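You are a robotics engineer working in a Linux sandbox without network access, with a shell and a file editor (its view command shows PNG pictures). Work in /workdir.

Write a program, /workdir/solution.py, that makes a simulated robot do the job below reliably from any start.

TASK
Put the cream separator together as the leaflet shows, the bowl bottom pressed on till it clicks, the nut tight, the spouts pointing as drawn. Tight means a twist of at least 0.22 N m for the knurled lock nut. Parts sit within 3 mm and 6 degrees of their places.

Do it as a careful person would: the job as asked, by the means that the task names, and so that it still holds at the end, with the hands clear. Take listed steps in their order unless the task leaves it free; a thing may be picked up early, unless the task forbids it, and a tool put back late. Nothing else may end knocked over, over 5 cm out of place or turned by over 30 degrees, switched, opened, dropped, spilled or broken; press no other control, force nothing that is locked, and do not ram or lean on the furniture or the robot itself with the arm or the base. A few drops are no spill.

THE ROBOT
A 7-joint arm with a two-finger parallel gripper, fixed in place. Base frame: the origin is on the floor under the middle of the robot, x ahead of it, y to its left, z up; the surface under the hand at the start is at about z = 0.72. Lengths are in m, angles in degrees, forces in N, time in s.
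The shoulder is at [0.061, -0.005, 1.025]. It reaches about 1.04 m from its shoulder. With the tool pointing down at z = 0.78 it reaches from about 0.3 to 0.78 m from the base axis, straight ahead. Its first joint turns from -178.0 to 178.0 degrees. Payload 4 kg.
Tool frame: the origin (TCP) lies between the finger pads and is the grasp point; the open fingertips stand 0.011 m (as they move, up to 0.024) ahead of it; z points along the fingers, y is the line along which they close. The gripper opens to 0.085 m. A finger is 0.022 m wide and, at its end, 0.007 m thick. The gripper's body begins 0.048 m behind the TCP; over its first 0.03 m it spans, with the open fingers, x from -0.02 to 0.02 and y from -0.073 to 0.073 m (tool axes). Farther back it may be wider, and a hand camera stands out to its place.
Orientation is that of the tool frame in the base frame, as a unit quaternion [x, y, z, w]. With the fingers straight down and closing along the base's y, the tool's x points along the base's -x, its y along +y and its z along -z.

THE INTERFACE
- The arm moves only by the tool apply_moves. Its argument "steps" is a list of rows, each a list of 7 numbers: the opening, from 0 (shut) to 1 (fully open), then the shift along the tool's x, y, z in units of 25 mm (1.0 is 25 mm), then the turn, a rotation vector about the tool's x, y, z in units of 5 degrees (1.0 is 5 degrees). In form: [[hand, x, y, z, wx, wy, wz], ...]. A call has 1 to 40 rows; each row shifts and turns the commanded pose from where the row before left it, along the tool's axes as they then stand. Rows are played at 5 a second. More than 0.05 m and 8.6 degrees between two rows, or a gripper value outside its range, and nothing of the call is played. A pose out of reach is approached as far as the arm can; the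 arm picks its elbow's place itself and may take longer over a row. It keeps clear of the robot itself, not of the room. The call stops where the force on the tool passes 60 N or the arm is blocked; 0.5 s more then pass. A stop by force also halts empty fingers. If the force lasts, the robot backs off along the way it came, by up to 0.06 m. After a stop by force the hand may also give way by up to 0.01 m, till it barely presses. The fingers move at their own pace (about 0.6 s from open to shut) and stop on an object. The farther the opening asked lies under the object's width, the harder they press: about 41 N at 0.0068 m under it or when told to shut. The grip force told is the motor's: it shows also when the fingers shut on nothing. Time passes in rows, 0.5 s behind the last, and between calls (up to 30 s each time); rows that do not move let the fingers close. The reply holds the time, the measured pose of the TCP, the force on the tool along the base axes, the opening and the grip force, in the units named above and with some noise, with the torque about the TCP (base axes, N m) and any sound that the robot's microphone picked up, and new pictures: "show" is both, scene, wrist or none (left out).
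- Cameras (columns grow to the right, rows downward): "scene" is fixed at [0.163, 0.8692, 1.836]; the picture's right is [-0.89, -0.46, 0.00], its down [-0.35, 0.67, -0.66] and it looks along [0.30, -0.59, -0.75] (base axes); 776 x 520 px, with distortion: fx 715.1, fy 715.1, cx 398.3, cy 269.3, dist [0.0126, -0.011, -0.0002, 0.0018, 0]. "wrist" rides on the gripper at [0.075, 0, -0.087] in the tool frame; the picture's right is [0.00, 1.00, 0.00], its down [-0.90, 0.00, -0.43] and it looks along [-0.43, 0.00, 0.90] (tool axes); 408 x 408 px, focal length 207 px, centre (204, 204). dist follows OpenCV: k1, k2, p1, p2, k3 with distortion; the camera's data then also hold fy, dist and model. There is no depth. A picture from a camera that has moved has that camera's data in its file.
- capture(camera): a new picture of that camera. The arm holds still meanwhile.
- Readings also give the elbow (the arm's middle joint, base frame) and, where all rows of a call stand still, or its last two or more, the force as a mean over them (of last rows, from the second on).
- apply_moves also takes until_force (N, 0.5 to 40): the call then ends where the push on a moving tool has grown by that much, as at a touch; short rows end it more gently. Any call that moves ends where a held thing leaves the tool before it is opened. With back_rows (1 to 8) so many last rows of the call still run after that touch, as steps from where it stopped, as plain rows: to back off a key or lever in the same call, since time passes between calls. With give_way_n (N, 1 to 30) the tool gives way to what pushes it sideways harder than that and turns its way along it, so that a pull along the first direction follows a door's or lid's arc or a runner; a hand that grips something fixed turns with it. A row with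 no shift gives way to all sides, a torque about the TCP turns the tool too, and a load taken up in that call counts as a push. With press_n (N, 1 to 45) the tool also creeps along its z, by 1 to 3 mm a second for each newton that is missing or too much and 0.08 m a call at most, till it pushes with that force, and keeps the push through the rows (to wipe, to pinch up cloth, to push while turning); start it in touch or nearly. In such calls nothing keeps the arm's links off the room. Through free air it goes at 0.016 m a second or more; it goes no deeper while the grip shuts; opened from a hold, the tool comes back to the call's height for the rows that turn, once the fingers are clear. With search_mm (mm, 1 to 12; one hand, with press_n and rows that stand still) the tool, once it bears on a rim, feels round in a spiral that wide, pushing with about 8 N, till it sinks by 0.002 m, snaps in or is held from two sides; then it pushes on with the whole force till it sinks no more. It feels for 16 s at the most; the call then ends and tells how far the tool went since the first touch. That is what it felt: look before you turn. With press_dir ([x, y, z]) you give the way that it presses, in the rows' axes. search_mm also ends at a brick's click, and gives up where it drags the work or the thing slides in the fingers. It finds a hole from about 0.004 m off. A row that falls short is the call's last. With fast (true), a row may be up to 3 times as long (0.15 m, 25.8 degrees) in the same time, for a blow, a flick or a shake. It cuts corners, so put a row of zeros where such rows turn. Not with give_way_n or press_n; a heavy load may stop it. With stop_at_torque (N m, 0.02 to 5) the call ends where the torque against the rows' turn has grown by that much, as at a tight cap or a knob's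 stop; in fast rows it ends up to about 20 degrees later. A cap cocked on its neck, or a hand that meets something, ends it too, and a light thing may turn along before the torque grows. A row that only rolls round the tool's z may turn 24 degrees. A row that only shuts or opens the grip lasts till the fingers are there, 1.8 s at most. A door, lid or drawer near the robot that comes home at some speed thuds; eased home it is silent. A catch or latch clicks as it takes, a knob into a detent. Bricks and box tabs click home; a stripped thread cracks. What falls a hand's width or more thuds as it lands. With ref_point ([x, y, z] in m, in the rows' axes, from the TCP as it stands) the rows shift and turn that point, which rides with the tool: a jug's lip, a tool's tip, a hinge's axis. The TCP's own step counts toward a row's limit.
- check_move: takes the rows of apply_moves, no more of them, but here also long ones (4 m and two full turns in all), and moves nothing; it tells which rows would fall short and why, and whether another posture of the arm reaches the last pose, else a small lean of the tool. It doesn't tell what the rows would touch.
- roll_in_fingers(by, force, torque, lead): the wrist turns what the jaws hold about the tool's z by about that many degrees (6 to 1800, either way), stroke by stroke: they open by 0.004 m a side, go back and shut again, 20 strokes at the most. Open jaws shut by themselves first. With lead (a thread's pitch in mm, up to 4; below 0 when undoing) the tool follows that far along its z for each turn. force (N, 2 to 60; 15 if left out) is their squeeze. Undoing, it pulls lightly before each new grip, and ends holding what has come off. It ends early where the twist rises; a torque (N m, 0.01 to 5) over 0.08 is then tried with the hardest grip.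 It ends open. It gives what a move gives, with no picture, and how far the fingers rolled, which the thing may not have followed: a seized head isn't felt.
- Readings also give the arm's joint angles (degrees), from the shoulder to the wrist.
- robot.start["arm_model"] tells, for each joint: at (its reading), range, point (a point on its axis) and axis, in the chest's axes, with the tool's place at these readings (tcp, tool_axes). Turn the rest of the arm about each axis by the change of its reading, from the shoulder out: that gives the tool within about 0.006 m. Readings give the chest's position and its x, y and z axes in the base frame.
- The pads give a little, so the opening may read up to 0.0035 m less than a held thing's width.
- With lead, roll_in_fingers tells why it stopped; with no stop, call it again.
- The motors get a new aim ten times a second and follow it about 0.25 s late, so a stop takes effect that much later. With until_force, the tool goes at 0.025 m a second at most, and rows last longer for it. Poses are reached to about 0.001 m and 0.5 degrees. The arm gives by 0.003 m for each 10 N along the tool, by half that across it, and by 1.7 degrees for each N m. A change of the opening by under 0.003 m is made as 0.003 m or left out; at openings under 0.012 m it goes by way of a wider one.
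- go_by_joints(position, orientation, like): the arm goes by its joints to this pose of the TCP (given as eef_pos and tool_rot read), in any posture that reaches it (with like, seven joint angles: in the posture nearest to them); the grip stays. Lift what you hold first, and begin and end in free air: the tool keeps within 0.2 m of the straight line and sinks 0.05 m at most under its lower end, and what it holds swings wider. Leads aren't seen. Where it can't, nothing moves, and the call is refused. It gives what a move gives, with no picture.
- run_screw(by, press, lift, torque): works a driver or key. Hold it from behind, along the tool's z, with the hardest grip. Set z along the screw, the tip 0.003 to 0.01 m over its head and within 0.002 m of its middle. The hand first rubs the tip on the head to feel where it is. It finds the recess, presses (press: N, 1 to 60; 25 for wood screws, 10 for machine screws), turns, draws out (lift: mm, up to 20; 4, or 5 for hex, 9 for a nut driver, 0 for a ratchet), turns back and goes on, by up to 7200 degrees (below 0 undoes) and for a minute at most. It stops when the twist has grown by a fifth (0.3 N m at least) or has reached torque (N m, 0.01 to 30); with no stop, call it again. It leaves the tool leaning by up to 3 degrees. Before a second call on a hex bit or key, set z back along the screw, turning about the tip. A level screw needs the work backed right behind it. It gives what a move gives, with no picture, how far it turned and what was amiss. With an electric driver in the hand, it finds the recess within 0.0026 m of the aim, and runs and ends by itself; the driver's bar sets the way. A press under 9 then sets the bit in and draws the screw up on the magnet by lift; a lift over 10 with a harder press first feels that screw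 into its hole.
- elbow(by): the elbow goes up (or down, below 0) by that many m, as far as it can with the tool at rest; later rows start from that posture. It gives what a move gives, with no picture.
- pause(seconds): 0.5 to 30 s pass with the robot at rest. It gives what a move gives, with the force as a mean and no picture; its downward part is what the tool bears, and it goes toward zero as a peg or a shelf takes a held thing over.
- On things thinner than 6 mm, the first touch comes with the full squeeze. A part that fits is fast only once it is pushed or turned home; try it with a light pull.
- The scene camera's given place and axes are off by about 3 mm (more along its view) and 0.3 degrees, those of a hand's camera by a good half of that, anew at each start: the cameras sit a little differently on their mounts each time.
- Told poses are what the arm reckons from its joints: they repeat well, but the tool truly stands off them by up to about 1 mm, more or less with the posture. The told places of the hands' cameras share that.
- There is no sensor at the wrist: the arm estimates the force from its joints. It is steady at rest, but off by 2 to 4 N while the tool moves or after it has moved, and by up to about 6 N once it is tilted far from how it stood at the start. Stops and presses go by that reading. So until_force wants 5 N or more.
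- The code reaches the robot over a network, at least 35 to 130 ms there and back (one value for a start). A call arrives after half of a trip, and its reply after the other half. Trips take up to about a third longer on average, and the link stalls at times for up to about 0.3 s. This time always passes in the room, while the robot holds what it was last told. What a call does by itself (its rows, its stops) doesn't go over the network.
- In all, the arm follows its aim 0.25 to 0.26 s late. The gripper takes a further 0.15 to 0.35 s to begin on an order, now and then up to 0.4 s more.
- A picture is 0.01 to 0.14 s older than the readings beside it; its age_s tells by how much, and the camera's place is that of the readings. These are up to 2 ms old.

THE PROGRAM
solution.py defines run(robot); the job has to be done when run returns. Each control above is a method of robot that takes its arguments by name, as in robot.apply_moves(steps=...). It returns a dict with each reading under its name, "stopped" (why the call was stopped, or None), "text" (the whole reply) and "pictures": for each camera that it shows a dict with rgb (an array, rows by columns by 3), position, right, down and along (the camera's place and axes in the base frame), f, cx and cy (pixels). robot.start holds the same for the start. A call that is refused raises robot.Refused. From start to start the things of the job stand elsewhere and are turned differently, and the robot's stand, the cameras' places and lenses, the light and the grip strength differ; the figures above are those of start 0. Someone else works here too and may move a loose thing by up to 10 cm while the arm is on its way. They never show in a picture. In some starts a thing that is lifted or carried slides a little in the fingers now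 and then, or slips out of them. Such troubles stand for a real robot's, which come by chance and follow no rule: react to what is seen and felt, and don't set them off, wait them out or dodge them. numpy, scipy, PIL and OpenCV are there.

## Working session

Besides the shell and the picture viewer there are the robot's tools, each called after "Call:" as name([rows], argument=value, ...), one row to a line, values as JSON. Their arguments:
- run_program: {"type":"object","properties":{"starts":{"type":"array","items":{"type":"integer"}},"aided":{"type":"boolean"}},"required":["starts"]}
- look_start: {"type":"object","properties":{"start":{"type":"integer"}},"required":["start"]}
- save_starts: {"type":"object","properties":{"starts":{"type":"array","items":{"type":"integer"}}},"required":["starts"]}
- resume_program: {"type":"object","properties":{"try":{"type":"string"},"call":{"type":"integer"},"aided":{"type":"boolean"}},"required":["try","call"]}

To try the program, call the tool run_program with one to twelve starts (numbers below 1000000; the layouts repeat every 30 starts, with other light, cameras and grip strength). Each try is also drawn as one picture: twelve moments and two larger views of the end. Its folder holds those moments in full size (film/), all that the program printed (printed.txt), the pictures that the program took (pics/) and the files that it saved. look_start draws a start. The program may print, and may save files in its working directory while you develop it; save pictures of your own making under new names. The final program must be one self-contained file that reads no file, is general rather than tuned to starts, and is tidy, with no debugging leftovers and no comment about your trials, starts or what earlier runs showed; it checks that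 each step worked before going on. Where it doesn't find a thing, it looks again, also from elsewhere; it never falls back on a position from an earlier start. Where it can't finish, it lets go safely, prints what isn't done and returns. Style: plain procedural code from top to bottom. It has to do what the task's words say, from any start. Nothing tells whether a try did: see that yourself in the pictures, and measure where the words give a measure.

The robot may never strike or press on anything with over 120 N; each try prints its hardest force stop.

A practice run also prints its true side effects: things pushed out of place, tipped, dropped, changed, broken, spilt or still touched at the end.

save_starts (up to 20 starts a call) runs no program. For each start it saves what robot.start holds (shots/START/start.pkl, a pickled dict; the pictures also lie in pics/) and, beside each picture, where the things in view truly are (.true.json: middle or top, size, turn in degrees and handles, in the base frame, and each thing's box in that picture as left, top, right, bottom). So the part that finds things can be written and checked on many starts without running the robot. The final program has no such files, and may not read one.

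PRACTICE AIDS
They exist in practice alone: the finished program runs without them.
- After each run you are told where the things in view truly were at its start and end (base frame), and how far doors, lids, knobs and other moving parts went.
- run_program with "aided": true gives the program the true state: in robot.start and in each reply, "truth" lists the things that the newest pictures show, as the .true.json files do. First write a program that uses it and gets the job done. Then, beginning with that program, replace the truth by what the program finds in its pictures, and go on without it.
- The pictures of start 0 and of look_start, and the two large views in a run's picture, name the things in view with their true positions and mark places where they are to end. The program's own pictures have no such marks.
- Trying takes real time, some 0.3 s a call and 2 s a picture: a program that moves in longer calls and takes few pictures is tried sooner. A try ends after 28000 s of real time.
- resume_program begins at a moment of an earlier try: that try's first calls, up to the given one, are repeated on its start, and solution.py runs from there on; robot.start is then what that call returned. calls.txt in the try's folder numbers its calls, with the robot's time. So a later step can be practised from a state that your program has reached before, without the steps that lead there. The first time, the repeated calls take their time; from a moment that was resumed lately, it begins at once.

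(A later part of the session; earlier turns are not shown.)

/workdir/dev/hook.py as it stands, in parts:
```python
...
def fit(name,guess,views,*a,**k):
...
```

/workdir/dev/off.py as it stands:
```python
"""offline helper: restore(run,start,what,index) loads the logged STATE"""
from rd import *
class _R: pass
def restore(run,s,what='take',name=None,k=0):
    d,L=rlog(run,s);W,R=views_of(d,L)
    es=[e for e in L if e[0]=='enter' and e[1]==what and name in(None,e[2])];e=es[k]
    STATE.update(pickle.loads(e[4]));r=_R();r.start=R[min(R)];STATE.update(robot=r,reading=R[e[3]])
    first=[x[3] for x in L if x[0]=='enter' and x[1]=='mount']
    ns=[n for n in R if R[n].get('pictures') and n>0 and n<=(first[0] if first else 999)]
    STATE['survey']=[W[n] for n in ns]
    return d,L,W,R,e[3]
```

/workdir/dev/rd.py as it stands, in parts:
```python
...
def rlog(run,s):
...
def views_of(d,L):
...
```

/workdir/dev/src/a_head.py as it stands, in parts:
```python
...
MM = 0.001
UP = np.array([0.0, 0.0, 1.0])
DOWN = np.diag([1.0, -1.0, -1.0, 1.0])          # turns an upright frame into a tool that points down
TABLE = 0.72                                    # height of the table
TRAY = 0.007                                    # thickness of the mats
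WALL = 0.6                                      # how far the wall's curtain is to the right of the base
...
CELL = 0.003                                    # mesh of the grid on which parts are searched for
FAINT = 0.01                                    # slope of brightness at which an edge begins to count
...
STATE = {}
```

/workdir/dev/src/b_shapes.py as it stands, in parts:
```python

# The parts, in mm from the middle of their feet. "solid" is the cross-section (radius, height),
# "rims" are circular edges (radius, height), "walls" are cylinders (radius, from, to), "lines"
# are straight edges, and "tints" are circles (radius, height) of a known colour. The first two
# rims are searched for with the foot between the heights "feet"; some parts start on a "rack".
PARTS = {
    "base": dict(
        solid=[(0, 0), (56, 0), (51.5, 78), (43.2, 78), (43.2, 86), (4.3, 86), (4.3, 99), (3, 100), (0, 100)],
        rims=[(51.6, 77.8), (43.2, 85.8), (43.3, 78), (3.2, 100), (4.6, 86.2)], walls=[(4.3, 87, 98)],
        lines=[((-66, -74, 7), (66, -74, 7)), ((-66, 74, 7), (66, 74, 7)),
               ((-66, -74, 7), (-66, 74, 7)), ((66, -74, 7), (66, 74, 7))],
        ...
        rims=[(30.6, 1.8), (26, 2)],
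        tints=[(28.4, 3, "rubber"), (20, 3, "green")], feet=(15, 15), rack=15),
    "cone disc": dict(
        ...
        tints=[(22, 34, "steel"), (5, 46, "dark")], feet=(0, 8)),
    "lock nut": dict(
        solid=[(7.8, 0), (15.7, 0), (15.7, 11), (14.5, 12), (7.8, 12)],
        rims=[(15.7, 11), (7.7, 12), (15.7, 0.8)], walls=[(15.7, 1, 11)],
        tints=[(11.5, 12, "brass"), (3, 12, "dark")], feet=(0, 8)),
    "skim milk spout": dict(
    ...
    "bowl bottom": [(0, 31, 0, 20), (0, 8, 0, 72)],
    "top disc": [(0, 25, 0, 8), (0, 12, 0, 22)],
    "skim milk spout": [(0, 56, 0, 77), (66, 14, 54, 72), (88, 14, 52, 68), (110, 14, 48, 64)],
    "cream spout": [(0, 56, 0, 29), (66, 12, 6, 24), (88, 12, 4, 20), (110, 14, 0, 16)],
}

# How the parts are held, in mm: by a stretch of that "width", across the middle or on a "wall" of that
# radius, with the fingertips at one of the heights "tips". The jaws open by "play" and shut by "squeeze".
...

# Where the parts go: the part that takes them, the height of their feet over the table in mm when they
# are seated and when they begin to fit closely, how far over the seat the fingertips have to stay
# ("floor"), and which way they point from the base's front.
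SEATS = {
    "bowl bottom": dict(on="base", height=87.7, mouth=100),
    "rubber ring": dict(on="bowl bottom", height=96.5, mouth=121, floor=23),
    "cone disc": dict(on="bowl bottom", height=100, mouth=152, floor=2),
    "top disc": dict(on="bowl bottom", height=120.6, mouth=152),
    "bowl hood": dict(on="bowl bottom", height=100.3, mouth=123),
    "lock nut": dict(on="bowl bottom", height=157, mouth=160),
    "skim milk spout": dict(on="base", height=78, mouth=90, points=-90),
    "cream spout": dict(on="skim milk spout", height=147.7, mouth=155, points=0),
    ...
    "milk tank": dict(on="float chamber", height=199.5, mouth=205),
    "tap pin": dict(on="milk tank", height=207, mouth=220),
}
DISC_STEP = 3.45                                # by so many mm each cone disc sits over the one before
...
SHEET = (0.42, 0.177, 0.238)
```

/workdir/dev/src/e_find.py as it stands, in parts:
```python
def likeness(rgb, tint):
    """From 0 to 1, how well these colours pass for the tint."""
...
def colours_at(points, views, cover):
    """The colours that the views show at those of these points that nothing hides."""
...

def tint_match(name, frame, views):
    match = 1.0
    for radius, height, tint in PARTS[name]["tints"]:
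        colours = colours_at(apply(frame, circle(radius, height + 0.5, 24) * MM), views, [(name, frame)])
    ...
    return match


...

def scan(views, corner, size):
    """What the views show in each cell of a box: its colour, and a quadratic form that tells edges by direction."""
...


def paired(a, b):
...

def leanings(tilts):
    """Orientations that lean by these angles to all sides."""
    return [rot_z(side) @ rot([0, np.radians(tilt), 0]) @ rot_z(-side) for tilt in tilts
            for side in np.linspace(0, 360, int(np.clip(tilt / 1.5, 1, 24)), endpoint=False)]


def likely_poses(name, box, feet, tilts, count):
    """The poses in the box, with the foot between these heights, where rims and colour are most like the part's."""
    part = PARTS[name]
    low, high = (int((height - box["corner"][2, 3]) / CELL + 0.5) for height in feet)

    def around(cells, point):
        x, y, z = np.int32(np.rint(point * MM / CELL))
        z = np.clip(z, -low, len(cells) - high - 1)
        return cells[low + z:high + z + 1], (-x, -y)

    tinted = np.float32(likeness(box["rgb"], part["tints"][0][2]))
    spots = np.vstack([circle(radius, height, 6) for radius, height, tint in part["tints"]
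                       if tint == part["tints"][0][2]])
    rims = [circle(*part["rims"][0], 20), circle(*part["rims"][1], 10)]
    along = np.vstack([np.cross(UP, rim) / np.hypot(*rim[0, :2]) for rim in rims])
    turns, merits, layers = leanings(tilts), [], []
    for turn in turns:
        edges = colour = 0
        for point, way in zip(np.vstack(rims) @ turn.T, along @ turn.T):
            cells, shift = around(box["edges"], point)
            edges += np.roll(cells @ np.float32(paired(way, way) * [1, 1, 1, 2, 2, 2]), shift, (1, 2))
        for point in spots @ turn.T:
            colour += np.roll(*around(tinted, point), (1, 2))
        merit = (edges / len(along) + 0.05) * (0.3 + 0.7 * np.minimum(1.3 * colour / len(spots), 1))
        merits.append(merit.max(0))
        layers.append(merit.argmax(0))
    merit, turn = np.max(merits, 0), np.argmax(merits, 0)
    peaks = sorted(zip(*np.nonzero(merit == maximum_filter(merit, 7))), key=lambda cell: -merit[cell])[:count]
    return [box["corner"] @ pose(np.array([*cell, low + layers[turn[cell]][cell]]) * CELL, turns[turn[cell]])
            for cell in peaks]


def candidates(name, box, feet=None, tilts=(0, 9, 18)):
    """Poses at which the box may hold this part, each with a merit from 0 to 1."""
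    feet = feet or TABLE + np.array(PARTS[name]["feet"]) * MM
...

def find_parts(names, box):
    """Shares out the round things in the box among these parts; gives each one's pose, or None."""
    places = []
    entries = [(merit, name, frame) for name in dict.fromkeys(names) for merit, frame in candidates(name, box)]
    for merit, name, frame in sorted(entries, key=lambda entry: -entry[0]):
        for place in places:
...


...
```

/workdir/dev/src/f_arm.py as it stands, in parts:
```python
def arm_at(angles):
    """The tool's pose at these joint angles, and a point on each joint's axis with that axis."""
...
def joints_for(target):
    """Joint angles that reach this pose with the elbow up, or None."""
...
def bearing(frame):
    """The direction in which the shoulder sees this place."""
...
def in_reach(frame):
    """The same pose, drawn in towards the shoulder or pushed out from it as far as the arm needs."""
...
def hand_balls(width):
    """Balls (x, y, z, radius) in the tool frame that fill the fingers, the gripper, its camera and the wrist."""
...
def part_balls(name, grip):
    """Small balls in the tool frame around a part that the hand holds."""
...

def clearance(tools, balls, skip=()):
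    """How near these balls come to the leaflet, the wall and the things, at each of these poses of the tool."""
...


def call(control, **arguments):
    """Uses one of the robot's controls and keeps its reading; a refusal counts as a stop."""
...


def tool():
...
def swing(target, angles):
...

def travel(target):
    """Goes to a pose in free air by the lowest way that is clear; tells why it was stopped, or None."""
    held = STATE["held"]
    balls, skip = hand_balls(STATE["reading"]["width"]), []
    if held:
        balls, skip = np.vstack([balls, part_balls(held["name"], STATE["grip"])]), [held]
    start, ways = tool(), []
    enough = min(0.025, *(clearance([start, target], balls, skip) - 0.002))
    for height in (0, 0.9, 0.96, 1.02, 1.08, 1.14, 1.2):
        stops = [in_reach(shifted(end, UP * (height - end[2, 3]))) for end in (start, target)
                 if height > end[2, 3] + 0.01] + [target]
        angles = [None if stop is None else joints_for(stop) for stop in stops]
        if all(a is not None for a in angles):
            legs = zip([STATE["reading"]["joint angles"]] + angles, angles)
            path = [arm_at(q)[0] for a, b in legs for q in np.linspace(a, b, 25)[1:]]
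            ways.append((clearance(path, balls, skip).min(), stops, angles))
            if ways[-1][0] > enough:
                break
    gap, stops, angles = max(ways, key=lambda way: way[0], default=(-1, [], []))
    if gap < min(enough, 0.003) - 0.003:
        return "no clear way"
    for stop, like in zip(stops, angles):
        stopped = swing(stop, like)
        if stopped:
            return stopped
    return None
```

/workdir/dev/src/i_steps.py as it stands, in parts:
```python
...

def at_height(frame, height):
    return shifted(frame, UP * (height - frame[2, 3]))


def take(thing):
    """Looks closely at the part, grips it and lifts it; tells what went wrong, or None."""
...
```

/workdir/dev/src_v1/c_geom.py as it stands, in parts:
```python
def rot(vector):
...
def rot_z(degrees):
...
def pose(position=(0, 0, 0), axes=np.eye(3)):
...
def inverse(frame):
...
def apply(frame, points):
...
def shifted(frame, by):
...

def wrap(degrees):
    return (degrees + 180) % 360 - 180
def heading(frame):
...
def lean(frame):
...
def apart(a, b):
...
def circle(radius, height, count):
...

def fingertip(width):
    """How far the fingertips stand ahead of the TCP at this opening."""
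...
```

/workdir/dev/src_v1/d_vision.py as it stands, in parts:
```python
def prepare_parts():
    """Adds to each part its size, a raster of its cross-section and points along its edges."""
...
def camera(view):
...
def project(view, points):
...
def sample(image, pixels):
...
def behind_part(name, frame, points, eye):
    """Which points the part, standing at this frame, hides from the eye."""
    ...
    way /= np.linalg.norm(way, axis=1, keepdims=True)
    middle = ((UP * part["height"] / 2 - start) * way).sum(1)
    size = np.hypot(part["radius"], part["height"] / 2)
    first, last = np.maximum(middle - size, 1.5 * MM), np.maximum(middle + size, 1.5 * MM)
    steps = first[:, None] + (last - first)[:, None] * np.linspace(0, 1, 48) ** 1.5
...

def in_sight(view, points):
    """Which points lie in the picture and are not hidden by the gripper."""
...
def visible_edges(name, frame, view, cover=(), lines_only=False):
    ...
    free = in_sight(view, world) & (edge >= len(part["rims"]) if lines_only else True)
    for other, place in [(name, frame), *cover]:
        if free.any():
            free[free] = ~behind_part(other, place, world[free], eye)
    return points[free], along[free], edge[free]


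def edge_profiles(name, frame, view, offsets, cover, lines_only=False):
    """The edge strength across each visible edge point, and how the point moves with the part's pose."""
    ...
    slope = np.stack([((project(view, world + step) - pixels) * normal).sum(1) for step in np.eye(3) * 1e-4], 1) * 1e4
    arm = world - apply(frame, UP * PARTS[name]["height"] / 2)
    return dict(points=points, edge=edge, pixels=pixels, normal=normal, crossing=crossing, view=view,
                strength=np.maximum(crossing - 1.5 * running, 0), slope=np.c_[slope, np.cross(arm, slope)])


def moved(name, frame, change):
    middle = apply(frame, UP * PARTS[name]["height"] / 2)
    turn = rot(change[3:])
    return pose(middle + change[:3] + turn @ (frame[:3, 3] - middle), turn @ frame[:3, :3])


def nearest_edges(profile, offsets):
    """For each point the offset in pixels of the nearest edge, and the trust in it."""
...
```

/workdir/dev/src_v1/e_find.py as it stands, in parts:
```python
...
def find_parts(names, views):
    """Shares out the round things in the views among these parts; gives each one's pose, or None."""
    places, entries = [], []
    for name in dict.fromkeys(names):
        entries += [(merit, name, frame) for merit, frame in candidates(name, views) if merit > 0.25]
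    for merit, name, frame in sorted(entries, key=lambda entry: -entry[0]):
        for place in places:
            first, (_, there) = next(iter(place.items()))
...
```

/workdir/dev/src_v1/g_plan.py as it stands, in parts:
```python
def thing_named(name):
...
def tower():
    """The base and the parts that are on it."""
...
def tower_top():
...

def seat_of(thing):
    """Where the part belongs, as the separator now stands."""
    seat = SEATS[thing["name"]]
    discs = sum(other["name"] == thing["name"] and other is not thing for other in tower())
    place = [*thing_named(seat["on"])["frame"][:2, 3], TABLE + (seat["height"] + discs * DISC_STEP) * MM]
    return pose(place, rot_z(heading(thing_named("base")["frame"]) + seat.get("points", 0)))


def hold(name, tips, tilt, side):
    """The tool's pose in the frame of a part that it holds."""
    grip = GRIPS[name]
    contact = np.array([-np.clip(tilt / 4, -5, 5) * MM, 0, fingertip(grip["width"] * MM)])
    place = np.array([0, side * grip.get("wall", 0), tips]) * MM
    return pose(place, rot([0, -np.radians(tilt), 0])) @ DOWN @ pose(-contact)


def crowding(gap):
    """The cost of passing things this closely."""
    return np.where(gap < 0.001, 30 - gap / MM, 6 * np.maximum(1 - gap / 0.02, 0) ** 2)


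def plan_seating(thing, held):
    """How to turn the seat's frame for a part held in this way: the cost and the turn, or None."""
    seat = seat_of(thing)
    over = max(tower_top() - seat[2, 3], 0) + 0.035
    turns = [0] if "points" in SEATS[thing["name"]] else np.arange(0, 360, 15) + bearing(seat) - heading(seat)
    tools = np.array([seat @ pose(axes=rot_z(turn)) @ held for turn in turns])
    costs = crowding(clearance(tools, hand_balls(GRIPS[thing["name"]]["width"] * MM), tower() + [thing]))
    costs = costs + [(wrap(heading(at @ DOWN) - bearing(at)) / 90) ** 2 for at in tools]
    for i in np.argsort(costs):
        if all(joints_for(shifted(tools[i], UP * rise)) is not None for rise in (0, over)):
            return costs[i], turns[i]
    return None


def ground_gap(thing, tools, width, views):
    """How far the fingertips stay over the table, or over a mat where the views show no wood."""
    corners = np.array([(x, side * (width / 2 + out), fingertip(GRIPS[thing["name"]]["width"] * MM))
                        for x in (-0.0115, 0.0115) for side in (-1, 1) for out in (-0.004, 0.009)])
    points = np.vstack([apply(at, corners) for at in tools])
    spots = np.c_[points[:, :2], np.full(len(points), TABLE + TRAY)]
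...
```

View /workdir/dev/m1.png

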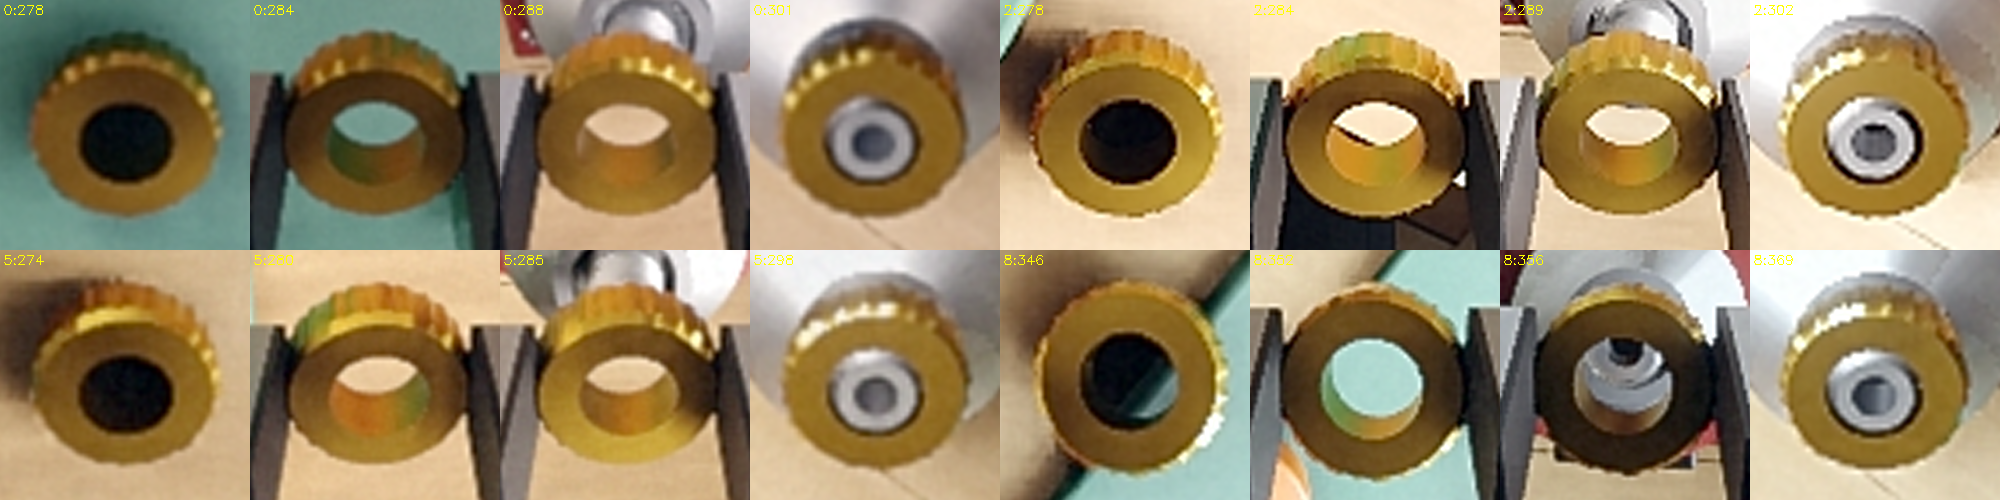

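```bash
cd /workdir/dev
cat > t19.py <<'P'
from off import *
from scipy.optimize import least_squares
# bundle fit of the nut's rims: lying views (level, z = table or mat), in-hand views, seated views
G=[]
for s in (0,1,2,5,8,9,10,13):
    d,L=rlog(19,s);W,R=views_of(d,L);fs=[e for e in L if e[0]=='fit' and e[1]=='lock nut'];seen=set()
    two=[e for e in fs if len(e[3])==2][-1];i=max(k for k,e in enumerate(fs) if e is two)
    S=pickle.loads([e for e in L if e[0]=='enter' and e[1]=='mount'][0][4])
    sv=[W[n] for n in R if 0<n<=[e[3] for e in L if e[0]=='enter' and e[1]=='mount'][0]];STATE['mount']=two[8]
    sv=[v for v in sv if in_sight(v,two[6][None,:3,3])[0]]
    G.append((s,'lying',two[6],[W[n] for n in two[3]]+sv,two[8]))
    for e in fs[i+1:]:
        if e[3][0] not in seen: seen.add(e[3][0]);G.append((s,'hand',e[6],[W[e[3][0]]],e[8]))
rims=np.array([(15.2,12),(7.9,12),(7.9,0),(16.3,0.8)])
def setr(r):
    PARTS['lock nut'].update(rims=[tuple(x) for x in r],walls=[(r[3,0],1,10)],solid=[(r[2,0],0),(r[3,0]-.3,0),(r[3,0]-.3,10),(r[0,0],12),(r[1,0],12)]);prepare_parts()
for it in range(4):
    setr(rims);D=[];sc=[]
    for k,(s,kind,f,vs,m) in enumerate(G):
        STATE['mount']=m;f,q,pr=fit('lock nut',f,vs,1,2 if kind=='lying' else 1,2 if kind=='lying' else 1);G[k]=(s,kind,f,vs,m);sc.append(q)
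        for p in pr:
            rad=p['points']*[1,1,0];rad/=np.linalg.norm(rad,axis=1,keepdims=True)
            e=np.where(p['edge']<0,3,p['edge']);A=np.zeros((len(e),8+5*len(G)))
            A[np.arange(len(e)),2*e]=(p['slope'][:,:3]*(rad@f[:3,:3].T)).sum(1)*MM;A[np.arange(len(e)),2*e+1]=p['slope'][:,:3]@f[:3,2]*MM*(p['edge']>=0)
            A[:,8+5*k:13+5*k]=p['slope'][:,:5]*[MM,MM,MM,.01,.01];w=np.sqrt(p['trust']/(1+(p['miss']/.7)**2));D.append((A*w[:,None],p['miss']*w))
    A=np.vstack([a for a,b in D]);b=np.concatenate([b for a,b in D]);lam=np.r_[[.1,100,.1,.5,.1,.5,.1,.5],np.tile([.3,.3,.3,.4,.4],len(G))]
    x=np.linalg.solve(A.T@A+np.diag(lam**2),A.T@b);rims=rims+x[:8].reshape(4,2);print(np.round(rims,2).tolist(),np.round(np.mean(sc),3))
print([(s,fmt(f)[-24:]) for s,kind,f,vs,m in G if kind=='lying'])
P
python3 t19.py
```

```text
[[15.14, 12.0], [8.02, 12.01], [8.15, 0.23], [16.12, 1.06]] 0.523
[[15.1, 12.0], [8.1, 11.95], [8.3, 0.28], [16.02, 1.09]] 0.566
[[15.08, 12.0], [8.16, 11.89], [8.42, 0.2], [15.97, 1.1]] 0.581
[[15.07, 12.0], [8.19, 11.84], [8.55, 0.09], [15.93, 1.07]] 0.592
[(0, ',320.9,726.6) l0.8 h-0.0'), (1, '413.4,726.8) l1.1 h179.9'), (2, '9,121.7,718.7) l1.4 h0.0'), (5, '1,64.3,720.6) l1.9 h-0.0'), (8, ',528.5,724.0) l11.1 h0.2'), (9, '13.7,724.3) l11.1 h179.8'), (10, '9,281.6,726.2) l3.8 h0.0'), (13, '56.0,728.8) l1.7 h-134.9')]
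```

```bash
cd /workdir/dev; rm -rf src_v2; cp -r src src_v2; rm -f bundle.pkl; python3 - <<'P'
def sub(f,a,b):
    t=open('src/'+f).read();assert t.count(a)==1,(f,a,t.count(a));open('src/'+f,'w').write(t.replace(a,b))
def between(f,a,b,new):
    t=open('src/'+f).read();i=t.index(a);j=t.index(b,i) if b else len(t);open('src/'+f,'w').write(t[:i]+new+t[j:])
# ---- shapes
between('b_shapes.py','# The parts, in mm','PARTS = {','''# The parts, in mm from the middle of their feet. "solid" is the cross-section (radius, height),
# "rims" are circular edges (radius, height), "walls" are cylinders (radius, from, to), "lines"
# are straight edges, "tints" are circles (radius, height) of a known colour, and a "mark" is a
# coloured stretch that tells how a part is turned. Some parts start on a "rack" of that height.
''')
t=open('src/b_shapes.py').read()
import re
t=re.sub(r', feet=\(\d+, \d+\)','',t);open('src/b_shapes.py','w').write(t)
between('b_shapes.py','    "lock nut": dict(\n        solid','        tints=[(11.5','''    "lock nut": dict(
        solid=[(8.3, 0), (16, 0), (16, 10), (15.1, 12), (8.2, 12)],
        rims=[(15.1, 12), (8.2, 11.9), (16, 1.1), (8.4, 0.3)], walls=[(16.1, 1, 10)],
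''')
between('b_shapes.py','# How the parts are held','# Where the parts go','''# How the parts are held, in mm and the best way first: by a stretch of that "width", across the middle or
# on a "wall" of that radius, at the height "waist" and with the fingertips "depth" beyond it. The jaws open
# by "play", and the hand may lean from the part's axis by "slant" degrees.
GRIPS = {
    "bowl bottom": [dict(width=15.4, waist=34, depth=12, play=14, slant=90)],
    "rubber ring": [dict(width=6, wall=28.4, waist=2, depth=depth, play=7, slant=30) for depth in (4.5, 1.2)],
    "cone disc": [dict(width=50, waist=1, depth=depth, play=10, slant=180) for depth in (8, 4, 0.4)],
    "top disc": [dict(width=22, waist=17, depth=5, play=14, slant=30),
                 dict(width=50, waist=1, depth=5, play=10, slant=180)],
    "bowl hood": [dict(width=60, waist=16, depth=depth, play=10, slant=180) for depth in (8, 2)],
    "lock nut": [dict(width=32, waist=7, depth=depth, play=10, slant=90) for depth in (4.5, 1, -1)],
    "skim milk spout": [dict(width=4, wall=53, waist=70, depth=8, play=10, slant=45)],
    "cream spout": [dict(width=4, wall=53, waist=22, depth=9, play=10, slant=45)],
    "float chamber": [dict(width=4, wall=53, waist=26, depth=11, play=12, slant=45)],
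    "float": [dict(width=56, waist=9, depth=depth, play=9, slant=180) for depth in (6, 1.5)],
    "milk tank": [dict(width=5, wall=78, waist=70, depth=12, play=16, slant=45)],
    "tap pin": [dict(width=19, waist=87, depth=depth, play=14, slant=90) for depth in (9, 4)],
}
SQUEEZE = 9                                     # the jaws shut by so many mm under the width

''')
sub('b_shapes.py','''# ("floor"), and which way they point from the base's front.''','''# ("floor"), which way they point from the base's front, and how far the hand may lean, if not 30 degrees.''')
sub('b_shapes.py','dict(on="base", height=78','dict(on="bowl hood", height=78')
sub('b_shapes.py','height=207, mouth=220)','height=207, mouth=220, slant=75)')
sub('b_shapes.py','"bowl hood": [','"bowl hood": [')
sub('b_shapes.py','''    "top disc": [(0, 25, 0, 8), (0, 12, 0, 22)],
''','''    "top disc": [(0, 25, 0, 8), (0, 12, 0, 22)],
    "bowl hood": [(0, 30, 0, 30), (0, 18, 0, 46)],
''')
# ---- geometry
between('c_geom.py','def fingertip(','def fingertip(','''def middle(name, frame):
    return apply(frame, UP * PARTS[name]["height"] / 2)


def extent(name, frame):
    """The heights of the part's lowest and highest point."""
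    radius, height = np.transpose(PARTS[name]["solid"]) * MM
    centres, out = frame[2, 3] + height * frame[2, 2], radius * np.hypot(*frame[:2, 2])
    return (centres - out).min(), (centres + out).max()


''')
# ---- vision: turns in the part's own axes, spouts hide things
sub('d_vision.py','''    arm = world - apply(frame, UP * PARTS[name]["height"] / 2)
    return dict(points=points, edge=edge, pixels=pixels, normal=normal, crossing=crossing, view=view,
                strength=np.maximum(crossing - 1.5 * running, 0), slope=np.c_[slope, np.cross(arm, slope)])''','''    slope = np.c_[slope, np.cross(world - middle(name, frame), slope) @ frame[:3, :3]]
    return dict(points=points, edge=edge, crossing=crossing, strength=np.maximum(crossing - 1.5 * running, 0),
                slope=slope)''')
between('d_vision.py','def moved(','def nearest_edges','''def moved(name, frame, change):
    """The part shifted along the base axes and turned about its own axes through its middle."""
    pivot = pose(UP * PARTS[name]["height"] / 2)
    return shifted(frame @ pivot @ pose(axes=rot(change[3:])) @ inverse(pivot), change[:3])


''')
sub('d_vision.py','''    middle = ((UP * part["height"] / 2 - start) * way).sum(1)''','''    nearest = ((UP * part["height"] / 2 - start) * way).sum(1)''')
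sub('d_vision.py','np.maximum(middle - size, 1.5 * MM), np.maximum(middle + size, 1.5 * MM)','np.maximum(nearest - size, 1.5 * MM), np.maximum(nearest + size, 1.5 * MM)')
between('d_vision.py','def in_sight(','def in_sight(','''def behind_spout(name, frame, points, eye):
    """Which points the spout of such a part hides from the eye."""
    hidden = np.zeros(len(points), bool)
    way = (eye - points) / np.linalg.norm(eye - points, axis=1, keepdims=True)
    for offset, radius, low, high in PARTS[name]["bulk"][1:] if "spout" in name else []:
        centre = apply(frame, np.array([offset, 0, (low + high) / 2]) * MM) - points
        hidden |= ((centre * way).sum(1) > 0) & (np.linalg.norm(np.cross(centre, way), axis=1) < 1.2 * radius * MM)
    return hidden


''')
sub('d_vision.py','''    for other, place in [(name, frame), *cover]:
        if free.any():
            free[free] = ~behind_part(other, place, world[free], eye)
''','''    for other, place in [(name, frame), *cover]:
        if free.any():
            free[free] = ~behind_part(other, place, world[free], eye)
    for other, place in cover:
        free &= ~behind_spout(other, place, world, eye)
''')
# ---- finder
between('e_find.py','def tint_match(','def scan(','''def tint_match(name, frame, views, anyhow):
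    """How well the part's colours agree with the views; only its main one counts if it may lie anyhow."""
    match = 1.0
    for radius, height, tint in PARTS[name]["tints"]:
        if tint == PARTS[name]["tints"][0][2] or not anyhow:
            points = apply(frame, circle(radius, height + 0.5, 24) * MM)
            colours = colours_at(points, views, [] if anyhow else [(name, frame)])
            match *= 0.4 + 0.6 * likeness(np.median(colours, 0), tint) if len(colours) > 3 else 0.8
    return match


def turned_to_mark(name, frame, views, cover=()):
    """Turns a part that is not round about its axis till its lines and its mark agree with the views."""
    part = PARTS[name]
    mark = np.linspace(*part["mark"][:2], 9) * MM
    merits = []
    for angle in range(0, 360, 2):
        turned = frame @ pose(axes=rot_z(angle))
        colours = colours_at(apply(turned, mark), views, [(name, frame)])
        match = (likeness(colours, part["mark"][2]).sum() + 1) / (len(colours) + 4)
        edges = [np.zeros(10)]
        for view in views if match > 0.2 else []:
            profile = edge_profiles(name, turned, view, np.arange(-2.0, 2.1), cover, lines_only=True)
            edges += [profile["strength"].max(1)] if profile else []
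        edges = np.concatenate(edges)
        merits.append((np.mean(edges / (edges + 2 * FAINT)) * (0.3 + match), angle))
    return fit(name, frame @ pose(axes=rot_z(max(merits)[1])), views, 1, 1, 1, 1.5, cover)[:2]


''')
between('e_find.py','def leanings(','def find_parts(','''def leanings(tilts):
    """Orientations that lean by these angles to all sides."""
    return [rot_z(side) @ rot([0, np.radians(tilt), 0]) @ rot_z(-side) for tilt in tilts
            for side in np.linspace(0, 360, max(round(38 * np.sin(np.radians(tilt))), 1), endpoint=False)]


def outline_from_above(name, turn):
    """Points in mm on the first two rims of a part that is turned so, and on its flanks if it lies; their directions."""
    part = PARTS[name]
    rims = [circle(*part["rims"][0], 20), circle(*part["rims"][1], 10)]
    points = np.vstack(rims) @ turn.T
    along = np.vstack([np.cross(UP, rim) / np.hypot(*rim[0, :2]) for rim in rims]) @ turn.T
    for radius, low, high in part.get("walls", []) if abs(turn[2, 2]) < 0.6 else []:
        flank = np.cross(UP, turn[:, 2]) / np.hypot(*turn[:2, 2]) * radius
        axis = np.outer(np.arange(low, high, 5), turn[:, 2])
        points = np.vstack([points, axis + flank, axis - flank])
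        along = np.vstack([along, np.tile(turn[:, 2], (2 * len(axis), 1))])
    return points, along


def likely_poses(name, box, rests, tilts, count):
    """The poses in the box, resting between these heights, at which edges and colour are most like the part's."""
    part = PARTS[name]
    low, high = (int((height - box["corner"][2, 3]) / CELL + 0.5) for height in rests)

    def around(cells, point):
        x, y, z = np.int32(np.rint(point / CELL))
        z = np.clip(z, -low, len(cells) - high - 1)
        return cells[low + z:high + z + 1], (-x, -y)

    tinted = np.float32(likeness(box["rgb"], part["tints"][0][2]))
    spots = np.vstack([circle(radius, height, 6) for radius, height, tint in part["tints"]
                       if tint == part["tints"][0][2]])
    frames, merits, layers = [], [], []
    for turn in leanings(tilts):
        foot = -np.array([*middle(name, pose(axes=turn))[:2], extent(name, pose(axes=turn))[0]])
        points, along = outline_from_above(name, turn)
        edges = colour = 0
        for point, way in zip(points, along):
            cells, shift = around(box["edges"], foot + point * MM)
            edges += np.roll(cells @ np.float32(paired(way, way) * [1, 1, 1, 2, 2, 2]), shift, (1, 2))
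        for point in spots @ turn.T:
            colour += np.roll(*around(tinted, foot + point * MM), (1, 2))
        merit = (edges / len(along) + 0.05) * (0.3 + 0.7 * np.minimum(1.3 * colour / len(spots), 1))
        frames.append(pose(foot, turn))
        merits.append(merit.max(0))
        layers.append(merit.argmax(0))
    merit, best = np.max(merits, 0), np.argmax(merits, 0)
    peaks = sorted(zip(*np.nonzero(merit == maximum_filter(merit, 7))), key=lambda cell: -merit[cell])[:count]
    return [box["corner"] @ shifted(frames[best[cell]], np.array([*cell, low + layers[best[cell]][cell]]) * CELL)
            for cell in peaks]


def candidates(name, box, rests, tilts, known=None):
    """Poses at which the box may hold this part, each with a merit from 0 to 1.

    With a list of the things whose places are known, the part may lie anyhow between them.
    """
    found = []
    for guess in likely_poses(name, box, rests, tilts, 20 if known else 12 if PARTS[name]["radius"] < 0.026 else 6):
        if any(np.linalg.norm((middle(name, guess) - middle(*other))[:2]) < 0.7 * PARTS[other[0]]["radius"]
               for other in known or []):
            continue
        cover = [other for other in known or [] if apart(other[1], guess) < 0.16]
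        showing = [view for view in box["views"] if in_sight(view, apply(guess, PARTS[name]["points"])).mean() > 0.3]
        showing = sorted(showing, key=lambda view: apart(camera(view), guess))[:4]
        level = pose(middle(name, guess) - UP * PARTS[name]["height"] / 2)
        starts = [(guess, 6), (level, 2)] if lean(guess) < 20 else [(guess, 6), (guess, 3)]
        frame, score, edges = max((fit(name, start, showing, 3, 3, tilt, 0, cover) for start, tilt in starts),
                                  key=lambda result: result[1])
        match = tint_match(name, frame, showing[:3], bool(known)) * min(len(edges) / 2 if known else 1, 1)
        if "mark" in PARTS[name] and score * match > 0.25:
            frame, score = turned_to_mark(name, frame, showing, cover)
        lowest = extent(name, frame)[0]
        astray = max(abs(lowest - np.clip(lowest, *rests)) - 0.005, 0)
        found.append((score * match * np.exp(-(astray / 0.005) ** 2), frame))
    return [(merit, frame) for merit, frame in found if merit > 0.25]


''')
sub('e_find.py','''    entries = [(merit, name, frame) for name in dict.fromkeys(names) for merit, frame in candidates(name, box)]
''','''    entries = []
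    for name in dict.fromkeys(names):
        rests = TABLE + np.array(PARTS[name]["rests"]) * MM
        entries += [(merit, name, frame) for merit, frame in candidates(name, box, rests, (0, 9, 18))]
''')
sub('e_find.py','''    places = []
    entries = []
''','''    places, entries = [], []
''')
t=open('src/b_shapes.py').read()
t=t.replace('Some parts start on a "rack" of that height.','Some parts start on a "rack" of that height,\n# and all are first looked for where they "rest" between two heights.')
for a,b in (('(61, 22, 47), "black"))','(61, 22, 47), "black"), rests=(0, 0))'),('(1.5, 72, "dark")])','(1.5, 72, "dark")], rests=(0, 7))'),
 ('rack=15)','rack=15, rests=(15, 15))'),('(2, 14, "green")], rack=18)','(2, 14, "green")], rack=18, rests=(18, 18))'),('"white")], rack=18)','"white")], rack=18, rests=(0, 18))'),
 ('(5, 46, "dark")])','(5, 46, "dark")], rests=(0, 7))'),('(3, 12, "dark")])','(3, 12, "dark")], rests=(0, 7))'),('58), "blue"))','58), "blue"), rests=(0, 7))'),
 ('10), "yellow"))','10), "yellow"), rests=(0, 7))'),('(15, 10, "steel")])','(15, 10, "steel")], rests=(0, 7))'),('(4, 17, "orange")])','(4, 17, "orange")], rests=(0, 7))'),
 ('(2, 20.5, "dark")])','(2, 20.5, "dark")], rests=(0, 7))'),('rack=8)','rack=8, rests=(6, 9))')):
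    assert t.count(a)==1,a;t=t.replace(a,b)
open('src/b_shapes.py','w').write(t)

# ---- arm
between('f_arm.py','def clearance(','def call(','''def room_around(centres, radii, skip=()):
    """How near each of these sets of balls comes to the table, the leaflet, the wall and the things."""
    gap = np.where(radii > 0.01, centres[..., 2] - TABLE - TRAY, 1.0)
    for thing in STATE["things"] + STATE["racks"]:
        if thing["frame"] is not None and not any(thing is other for other in skip):
            x, y, z = np.moveaxis(apply(inverse(thing["frame"]), centres), 2, 0) / MM
            for offset, radius, low, high in PARTS[thing["name"]]["bulk"]:
                out, over = np.hypot(x - offset, y) - radius, np.maximum(low - z, z - high)
                distance = np.hypot(np.maximum(out, 0), np.maximum(over, 0)) + np.minimum(np.maximum(out, over), 0)
                gap = np.minimum(gap, distance * MM)
    if STATE["leaflet"] is not None:
        width, back, up = SHEET
        x, y, z = np.moveaxis(apply(inverse(STATE["leaflet"]), centres), 2, 0)
        gap = np.minimum(gap, np.max([(z * back - x * up) / np.hypot(back, up), abs(y) - width / 2, z - up], 0) - 0.008)
        gap = np.minimum(gap, WALL - apply(inverse(STATE["table"]), centres)[..., 1])
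    return (gap - radii).min(1)


def clearance(tools, balls, skip=()):
    """The room around these balls in the tool frame at each of these poses of the tool."""
    tools = np.asarray(tools)
    return room_around(np.einsum("pij,nj->pni", tools[:, :3, :3], balls[:, :3]) + tools[:, None, :3, 3],
                       balls[:, 3], skip)


def forearm_clearance(postures):
    joints = np.array([arm_at(angles)[1] for angles in postures])
    return room_around(np.linspace(joints[:, 3], joints[:, 5], 7, axis=1), np.full(7, 0.055))


def reachable(targets):
    """Whether the arm reaches all these poses with its forearm clear."""
    for target in targets:
        angles = joints_for(target)
        if angles is None or forearm_clearance([angles])[0] < 0.005:
            return False
    return True


''')
between('f_arm.py','def travel(',None,'''def travel(target):
    """Goes to a pose in free air by the lowest way that is clear; tells why it did not get there, or None."""
    held = STATE["held"]
    balls, skip = hand_balls(STATE["reading"]["width"]), []
    if held:
        balls, skip = np.vstack([balls, part_balls(held["name"], STATE["grip"])]), [held]
    if target is None or clearance([target], balls, skip)[0] < -0.002:
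        return "there is no room for the hand"
    start, ways = tool(), []
    for height in (0, 0.9, 0.96, 1.02, 1.08, 1.14, 1.2):
        stops = [in_reach(at_height(end, height)) for end in (start, target) if height > end[2, 3] + 0.01] + [target]
        angles = [None if stop is None else joints_for(stop) for stop in stops]
        if all(a is not None for a in angles):
            legs = zip([STATE["reading"]["joint angles"]] + angles, angles)
            postures = np.vstack([np.linspace(a, b, 30) for a, b in legs])
            path = np.array([arm_at(posture)[0] for posture in postures])
            room = np.minimum(clearance(path, balls, skip), forearm_clearance(postures))
            near_ends = [room[i] + 0.1 * np.linalg.norm(path[:, :2, 3] - path[i, :2, 3], axis=1) for i in (0, -1)]
            ways.append(((room - np.minimum(np.min(near_ends, 0), 0.025)).min(), stops, angles))
            if ways[-1][0] > -0.003:
                break
    spare, stops, angles = max(ways, key=lambda way: way[0], default=(-1, [], []))
    if spare < -0.015:
        return "there is no clear way"
    for stop, like in zip(stops, angles):
        stopped = swing(stop, like)
        if stopped:
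            return stopped
    return None
''')
sub('c_geom.py','def wrap(','''def at_height(frame, height):
    return shifted(frame, UP * (height - frame[2, 3]))


def wrap(''')

# ---- plan
between('g_plan.py','def seat_of(',None,'''def seat_of(thing):
    """Where the part belongs: on the part that takes it and, within their play, on the separator's axis."""
    seat = SEATS[thing["name"]]
    place, bowl = thing_named(seat["on"])["frame"][:2, 3], thing_named("bowl bottom")
    if bowl["done"]:
        drift = bowl["frame"][:2, 3] - place
        place = place + drift * MM / max(np.linalg.norm(drift), MM)
    discs = sum(other["name"] == thing["name"] and other is not thing for other in tower())
    return pose([*place, TABLE + (seat["height"] + discs * DISC_STEP) * MM],
                rot_z(heading(thing_named("base")["frame"]) + seat.get("points", 0)))


def on_tower(thing):
    return apart(thing["frame"], thing_named("base")["frame"]) < 0.03 and thing["frame"][2, 3] > TABLE + 0.06


def holds(frame, grip, tilt, side):
    """Poses of the tool, in the frame of a part that lies so, that grip it at this tilt from all around."""
    waist = np.array([0, side * grip.get("wall", 0), grip["waist"]]) * MM
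    found = []
    for turn in range(0, 360, 10):
        hold = pose(axes=rot_z(turn)) @ pose(waist, rot([0, -np.radians(tilt), 0])) @ DOWN
        lower_corner = -np.clip(14 * (frame @ hold)[2, 0], -5, 5)
        found.append(hold @ pose(-np.array([lower_corner, 0, fingertip(grip["width"] * MM) / MM - grip["depth"]]) * MM))
    return np.array(found)


def approach(frame, target):
    """The direction from which the tool comes to this pose to grip a part that lies so."""
    way = frame[:3, 2] if lean(frame) < 25 else UP - target[:3, 2]
    return way / np.linalg.norm(way)


def crowding(gap):
    """The cost of passing things this closely."""
    return np.where(gap < 0.001, 55 - 4 * gap / MM, 6 * np.maximum(1 - gap / 0.02, 0) ** 2)


def twisting(tools):
    """The cost of turning the camera away from the hand's outer side."""
    return np.array([(wrap(heading(at @ DOWN) - bearing(at)) / 100) ** 2 for at in tools])


def clearance_at_tower(tools, width, thing):
    """The room for the hand at the separator, which only its fingers may come close to."""
    balls = hand_balls(width)
    body = clearance(tools, balls[balls[:, 3] > 0.02], [thing])
    return np.where(body < 0.001, body, clearance(tools, balls, tower() + [thing]))


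def plan_seating(thing, grip, hold):
    """How to turn the seat's frame for a part held in this way: the cost and the part's pose, or None."""
    seat = seat_of(thing)
    slant = lean(hold @ DOWN)
    if slant > SEATS[thing["name"]].get("slant", 30) + 12:
        return None
    over = max(tower_top() - seat[2, 3], 0) + 0.035
    turns = [0] if "points" in SEATS[thing["name"]] else np.arange(0, 360, 15) + bearing(seat) - heading(seat)
    frames = np.array([seat @ pose(axes=rot_z(turn)) for turn in turns])
    tools = frames @ hold
    costs = crowding(clearance_at_tower(tools, grip["width"] * MM, thing)) + twisting(tools) + slant / 10
    for i in np.argsort(costs):
        if costs[i] < 55 and reachable([tools[i], shifted(tools[i], UP * over)]):
            return costs[i], frames[i]
    return None


def plan_setting_down(thing, grip, hold):
    """Where to let go of a part held in this way so that it comes to stand in the open: cost and pose, or None."""
    name = thing["name"]
    balls = np.vstack([hand_balls((grip["width"] + grip["play"]) * MM), part_balls(name, inverse(hold))])
    spots = apply(STATE["table"], np.array([(x, y, 0.02) for x in np.arange(-0.2, 0.12, 0.05)
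                                            for y in np.arange(-0.45, 0.46, 0.05)]))
    room = room_around(spots[:, None], np.zeros(1), [thing]) - PARTS[name]["radius"]
    remote = np.linalg.norm(spots[:, :2] - thing["frame"][:2, 3], axis=1)
    spot_costs = 8 * np.exp(-room / 0.04) + 4 * remote
    frames, costs = [], []
    for tilt in (0, 20, -20, 40, -40, 55, -55, 180):
        frame = pose(axes=rot(hold[:3, 1] * np.radians(tilt)))
        heights = apply(frame @ hold, balls[:, :3])[:, 2] - balls[:, 3] - 0.006 * (balls[:, 3] > 0.01)
        drop = extent(name, frame)[0] - heights.min()
        for i in np.argsort(spot_costs)[:16] if drop < 0.04 and lean(frame @ hold @ DOWN) < 80 else []:
            place = [*spots[i, :2], TABLE + TRAY - heights.min()]
            frames += [pose(place, rot_z(turn)) @ frame for turn in range(0, 360, 20)]
            costs += 18 * [12 + abs(tilt) / 8 + drop / 0.008 + spot_costs[i]]
    if not frames:
        return None
    tools = np.array(frames) @ hold
    costs = costs + crowding(clearance(tools, balls, [thing])) + twisting(tools)
    for i in np.argsort(costs)[:60]:
        if costs[i] < 55 and reachable([tools[i], shifted(tools[i], UP * 0.06)]):
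            return costs[i], frames[i]
    return None


def fingertips(grip, width):
    """The corners of the fingertips in the tool frame, between this opening and the grip."""
    return np.array([(x, side * y, fingertip(grip["width"] * MM)) for x in (-0.0112, 0.0112) for side in (-1, 1)
                     for y in (grip["width"] * MM / 2, width / 2 + 0.009)])


def ground_gap(thing, tools, corners, views):
    """How far these corners of the tool stay over the table, or over a mat where the views show no wood."""
    points = np.vstack([apply(at, corners) for at in tools])
    spots = np.c_[points[:, :2], np.full(len(points), TABLE + TRAY)]
    votes = np.zeros(len(points))
    for view in views if points[:, 2].min() < TABLE + TRAY + 0.003 else []:
        free = in_sight(view, spots) & ~behind_part(thing["name"], thing["frame"], spots, camera(view)[:3, 3])
        colours = sample(view["rgb"], project(view, spots)[None])[0] + 0.02
        votes += free * np.sign(colours[:, 0] / colours[:, 1] - 1.04)
    return (points[:, 2] - TABLE - TRAY * (votes <= 0)).reshape(len(tools), -1).min(1)


def cost_of_taking(thing, grip, tools, views):
    """What speaks against gripping the part with the tool at each of these poses."""
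    width = (grip["width"] + grip["play"]) * MM
    racks = [rack for rack in STATE["racks"] if apart(rack["frame"], thing["frame"]) < 0.007]
    gaps = []
    for back in (0, 0.03, 0.06):
        poses = [shifted(at, approach(thing["frame"], at) * back) for at in tools]
        gaps.append(clearance_at_tower(poses, width, thing) if on_tower(thing) else
                    clearance(poses, hand_balls(width), [thing] + racks))
    costs = crowding(np.min(gaps, 0)) + crowding(8 * ground_gap(thing, tools, fingertips(grip, width), views))
    costs += twisting(tools) + [lean(at @ DOWN) / 10 for at in tools]
    if any(rack["name"] == "rails" for rack in racks):
        costs += 60 * (tools[:, :3, 1] @ STATE["table"][:3, 1]) ** 2
    for tried in thing["tried"]:
        costs += 4 * np.maximum(tools[:, :3, 0] @ tried[:3, 0], 0) ** 8
    return costs


def plan_grip(thing, views):
    """The grip, and the tool's pose in the part's frame, that suit best both taking the part and placing it."""
    frame = thing["frame"]
    options = []
    for rank, grip in enumerate(GRIPS[thing["name"]]):
        for tilt in (0, 10, 20, 30, -15, -30, *range(45, 181, 15), *range(-45, -180, -15)):
            near_enough = abs(tilt) <= grip["slant"] and abs(abs(tilt) - lean(frame)) < 72
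            for side in ((1, -1) if "wall" in grip else (1,)) if near_enough else ():
                around = holds(frame, grip, tilt, side)
                costs = cost_of_taking(thing, grip, frame @ around, views) + 2 * rank
                options += [(cost, grip, hold, (rank, tilt, side)) for cost, hold in zip(costs, around)]
    least, best, ends = 75, (None, None), {}
    for cost, grip, hold, kind in sorted(options, key=lambda option: option[0]):
        target = frame @ hold
        if cost + ends.get(kind, 0) < least and reachable([target, shifted(target, approach(frame, target) * 0.07)]):
            end = plan_seating(thing, grip, hold) or plan_setting_down(thing, grip, hold) or [99]
            if "mark" not in PARTS[thing["name"]] or end[0] == 99:
                ends[kind] = end[0]
            if cost + end[0] < least:
                least, best = cost + end[0], (grip, hold)
    return best
''')
P
```

```text
(no output)
```

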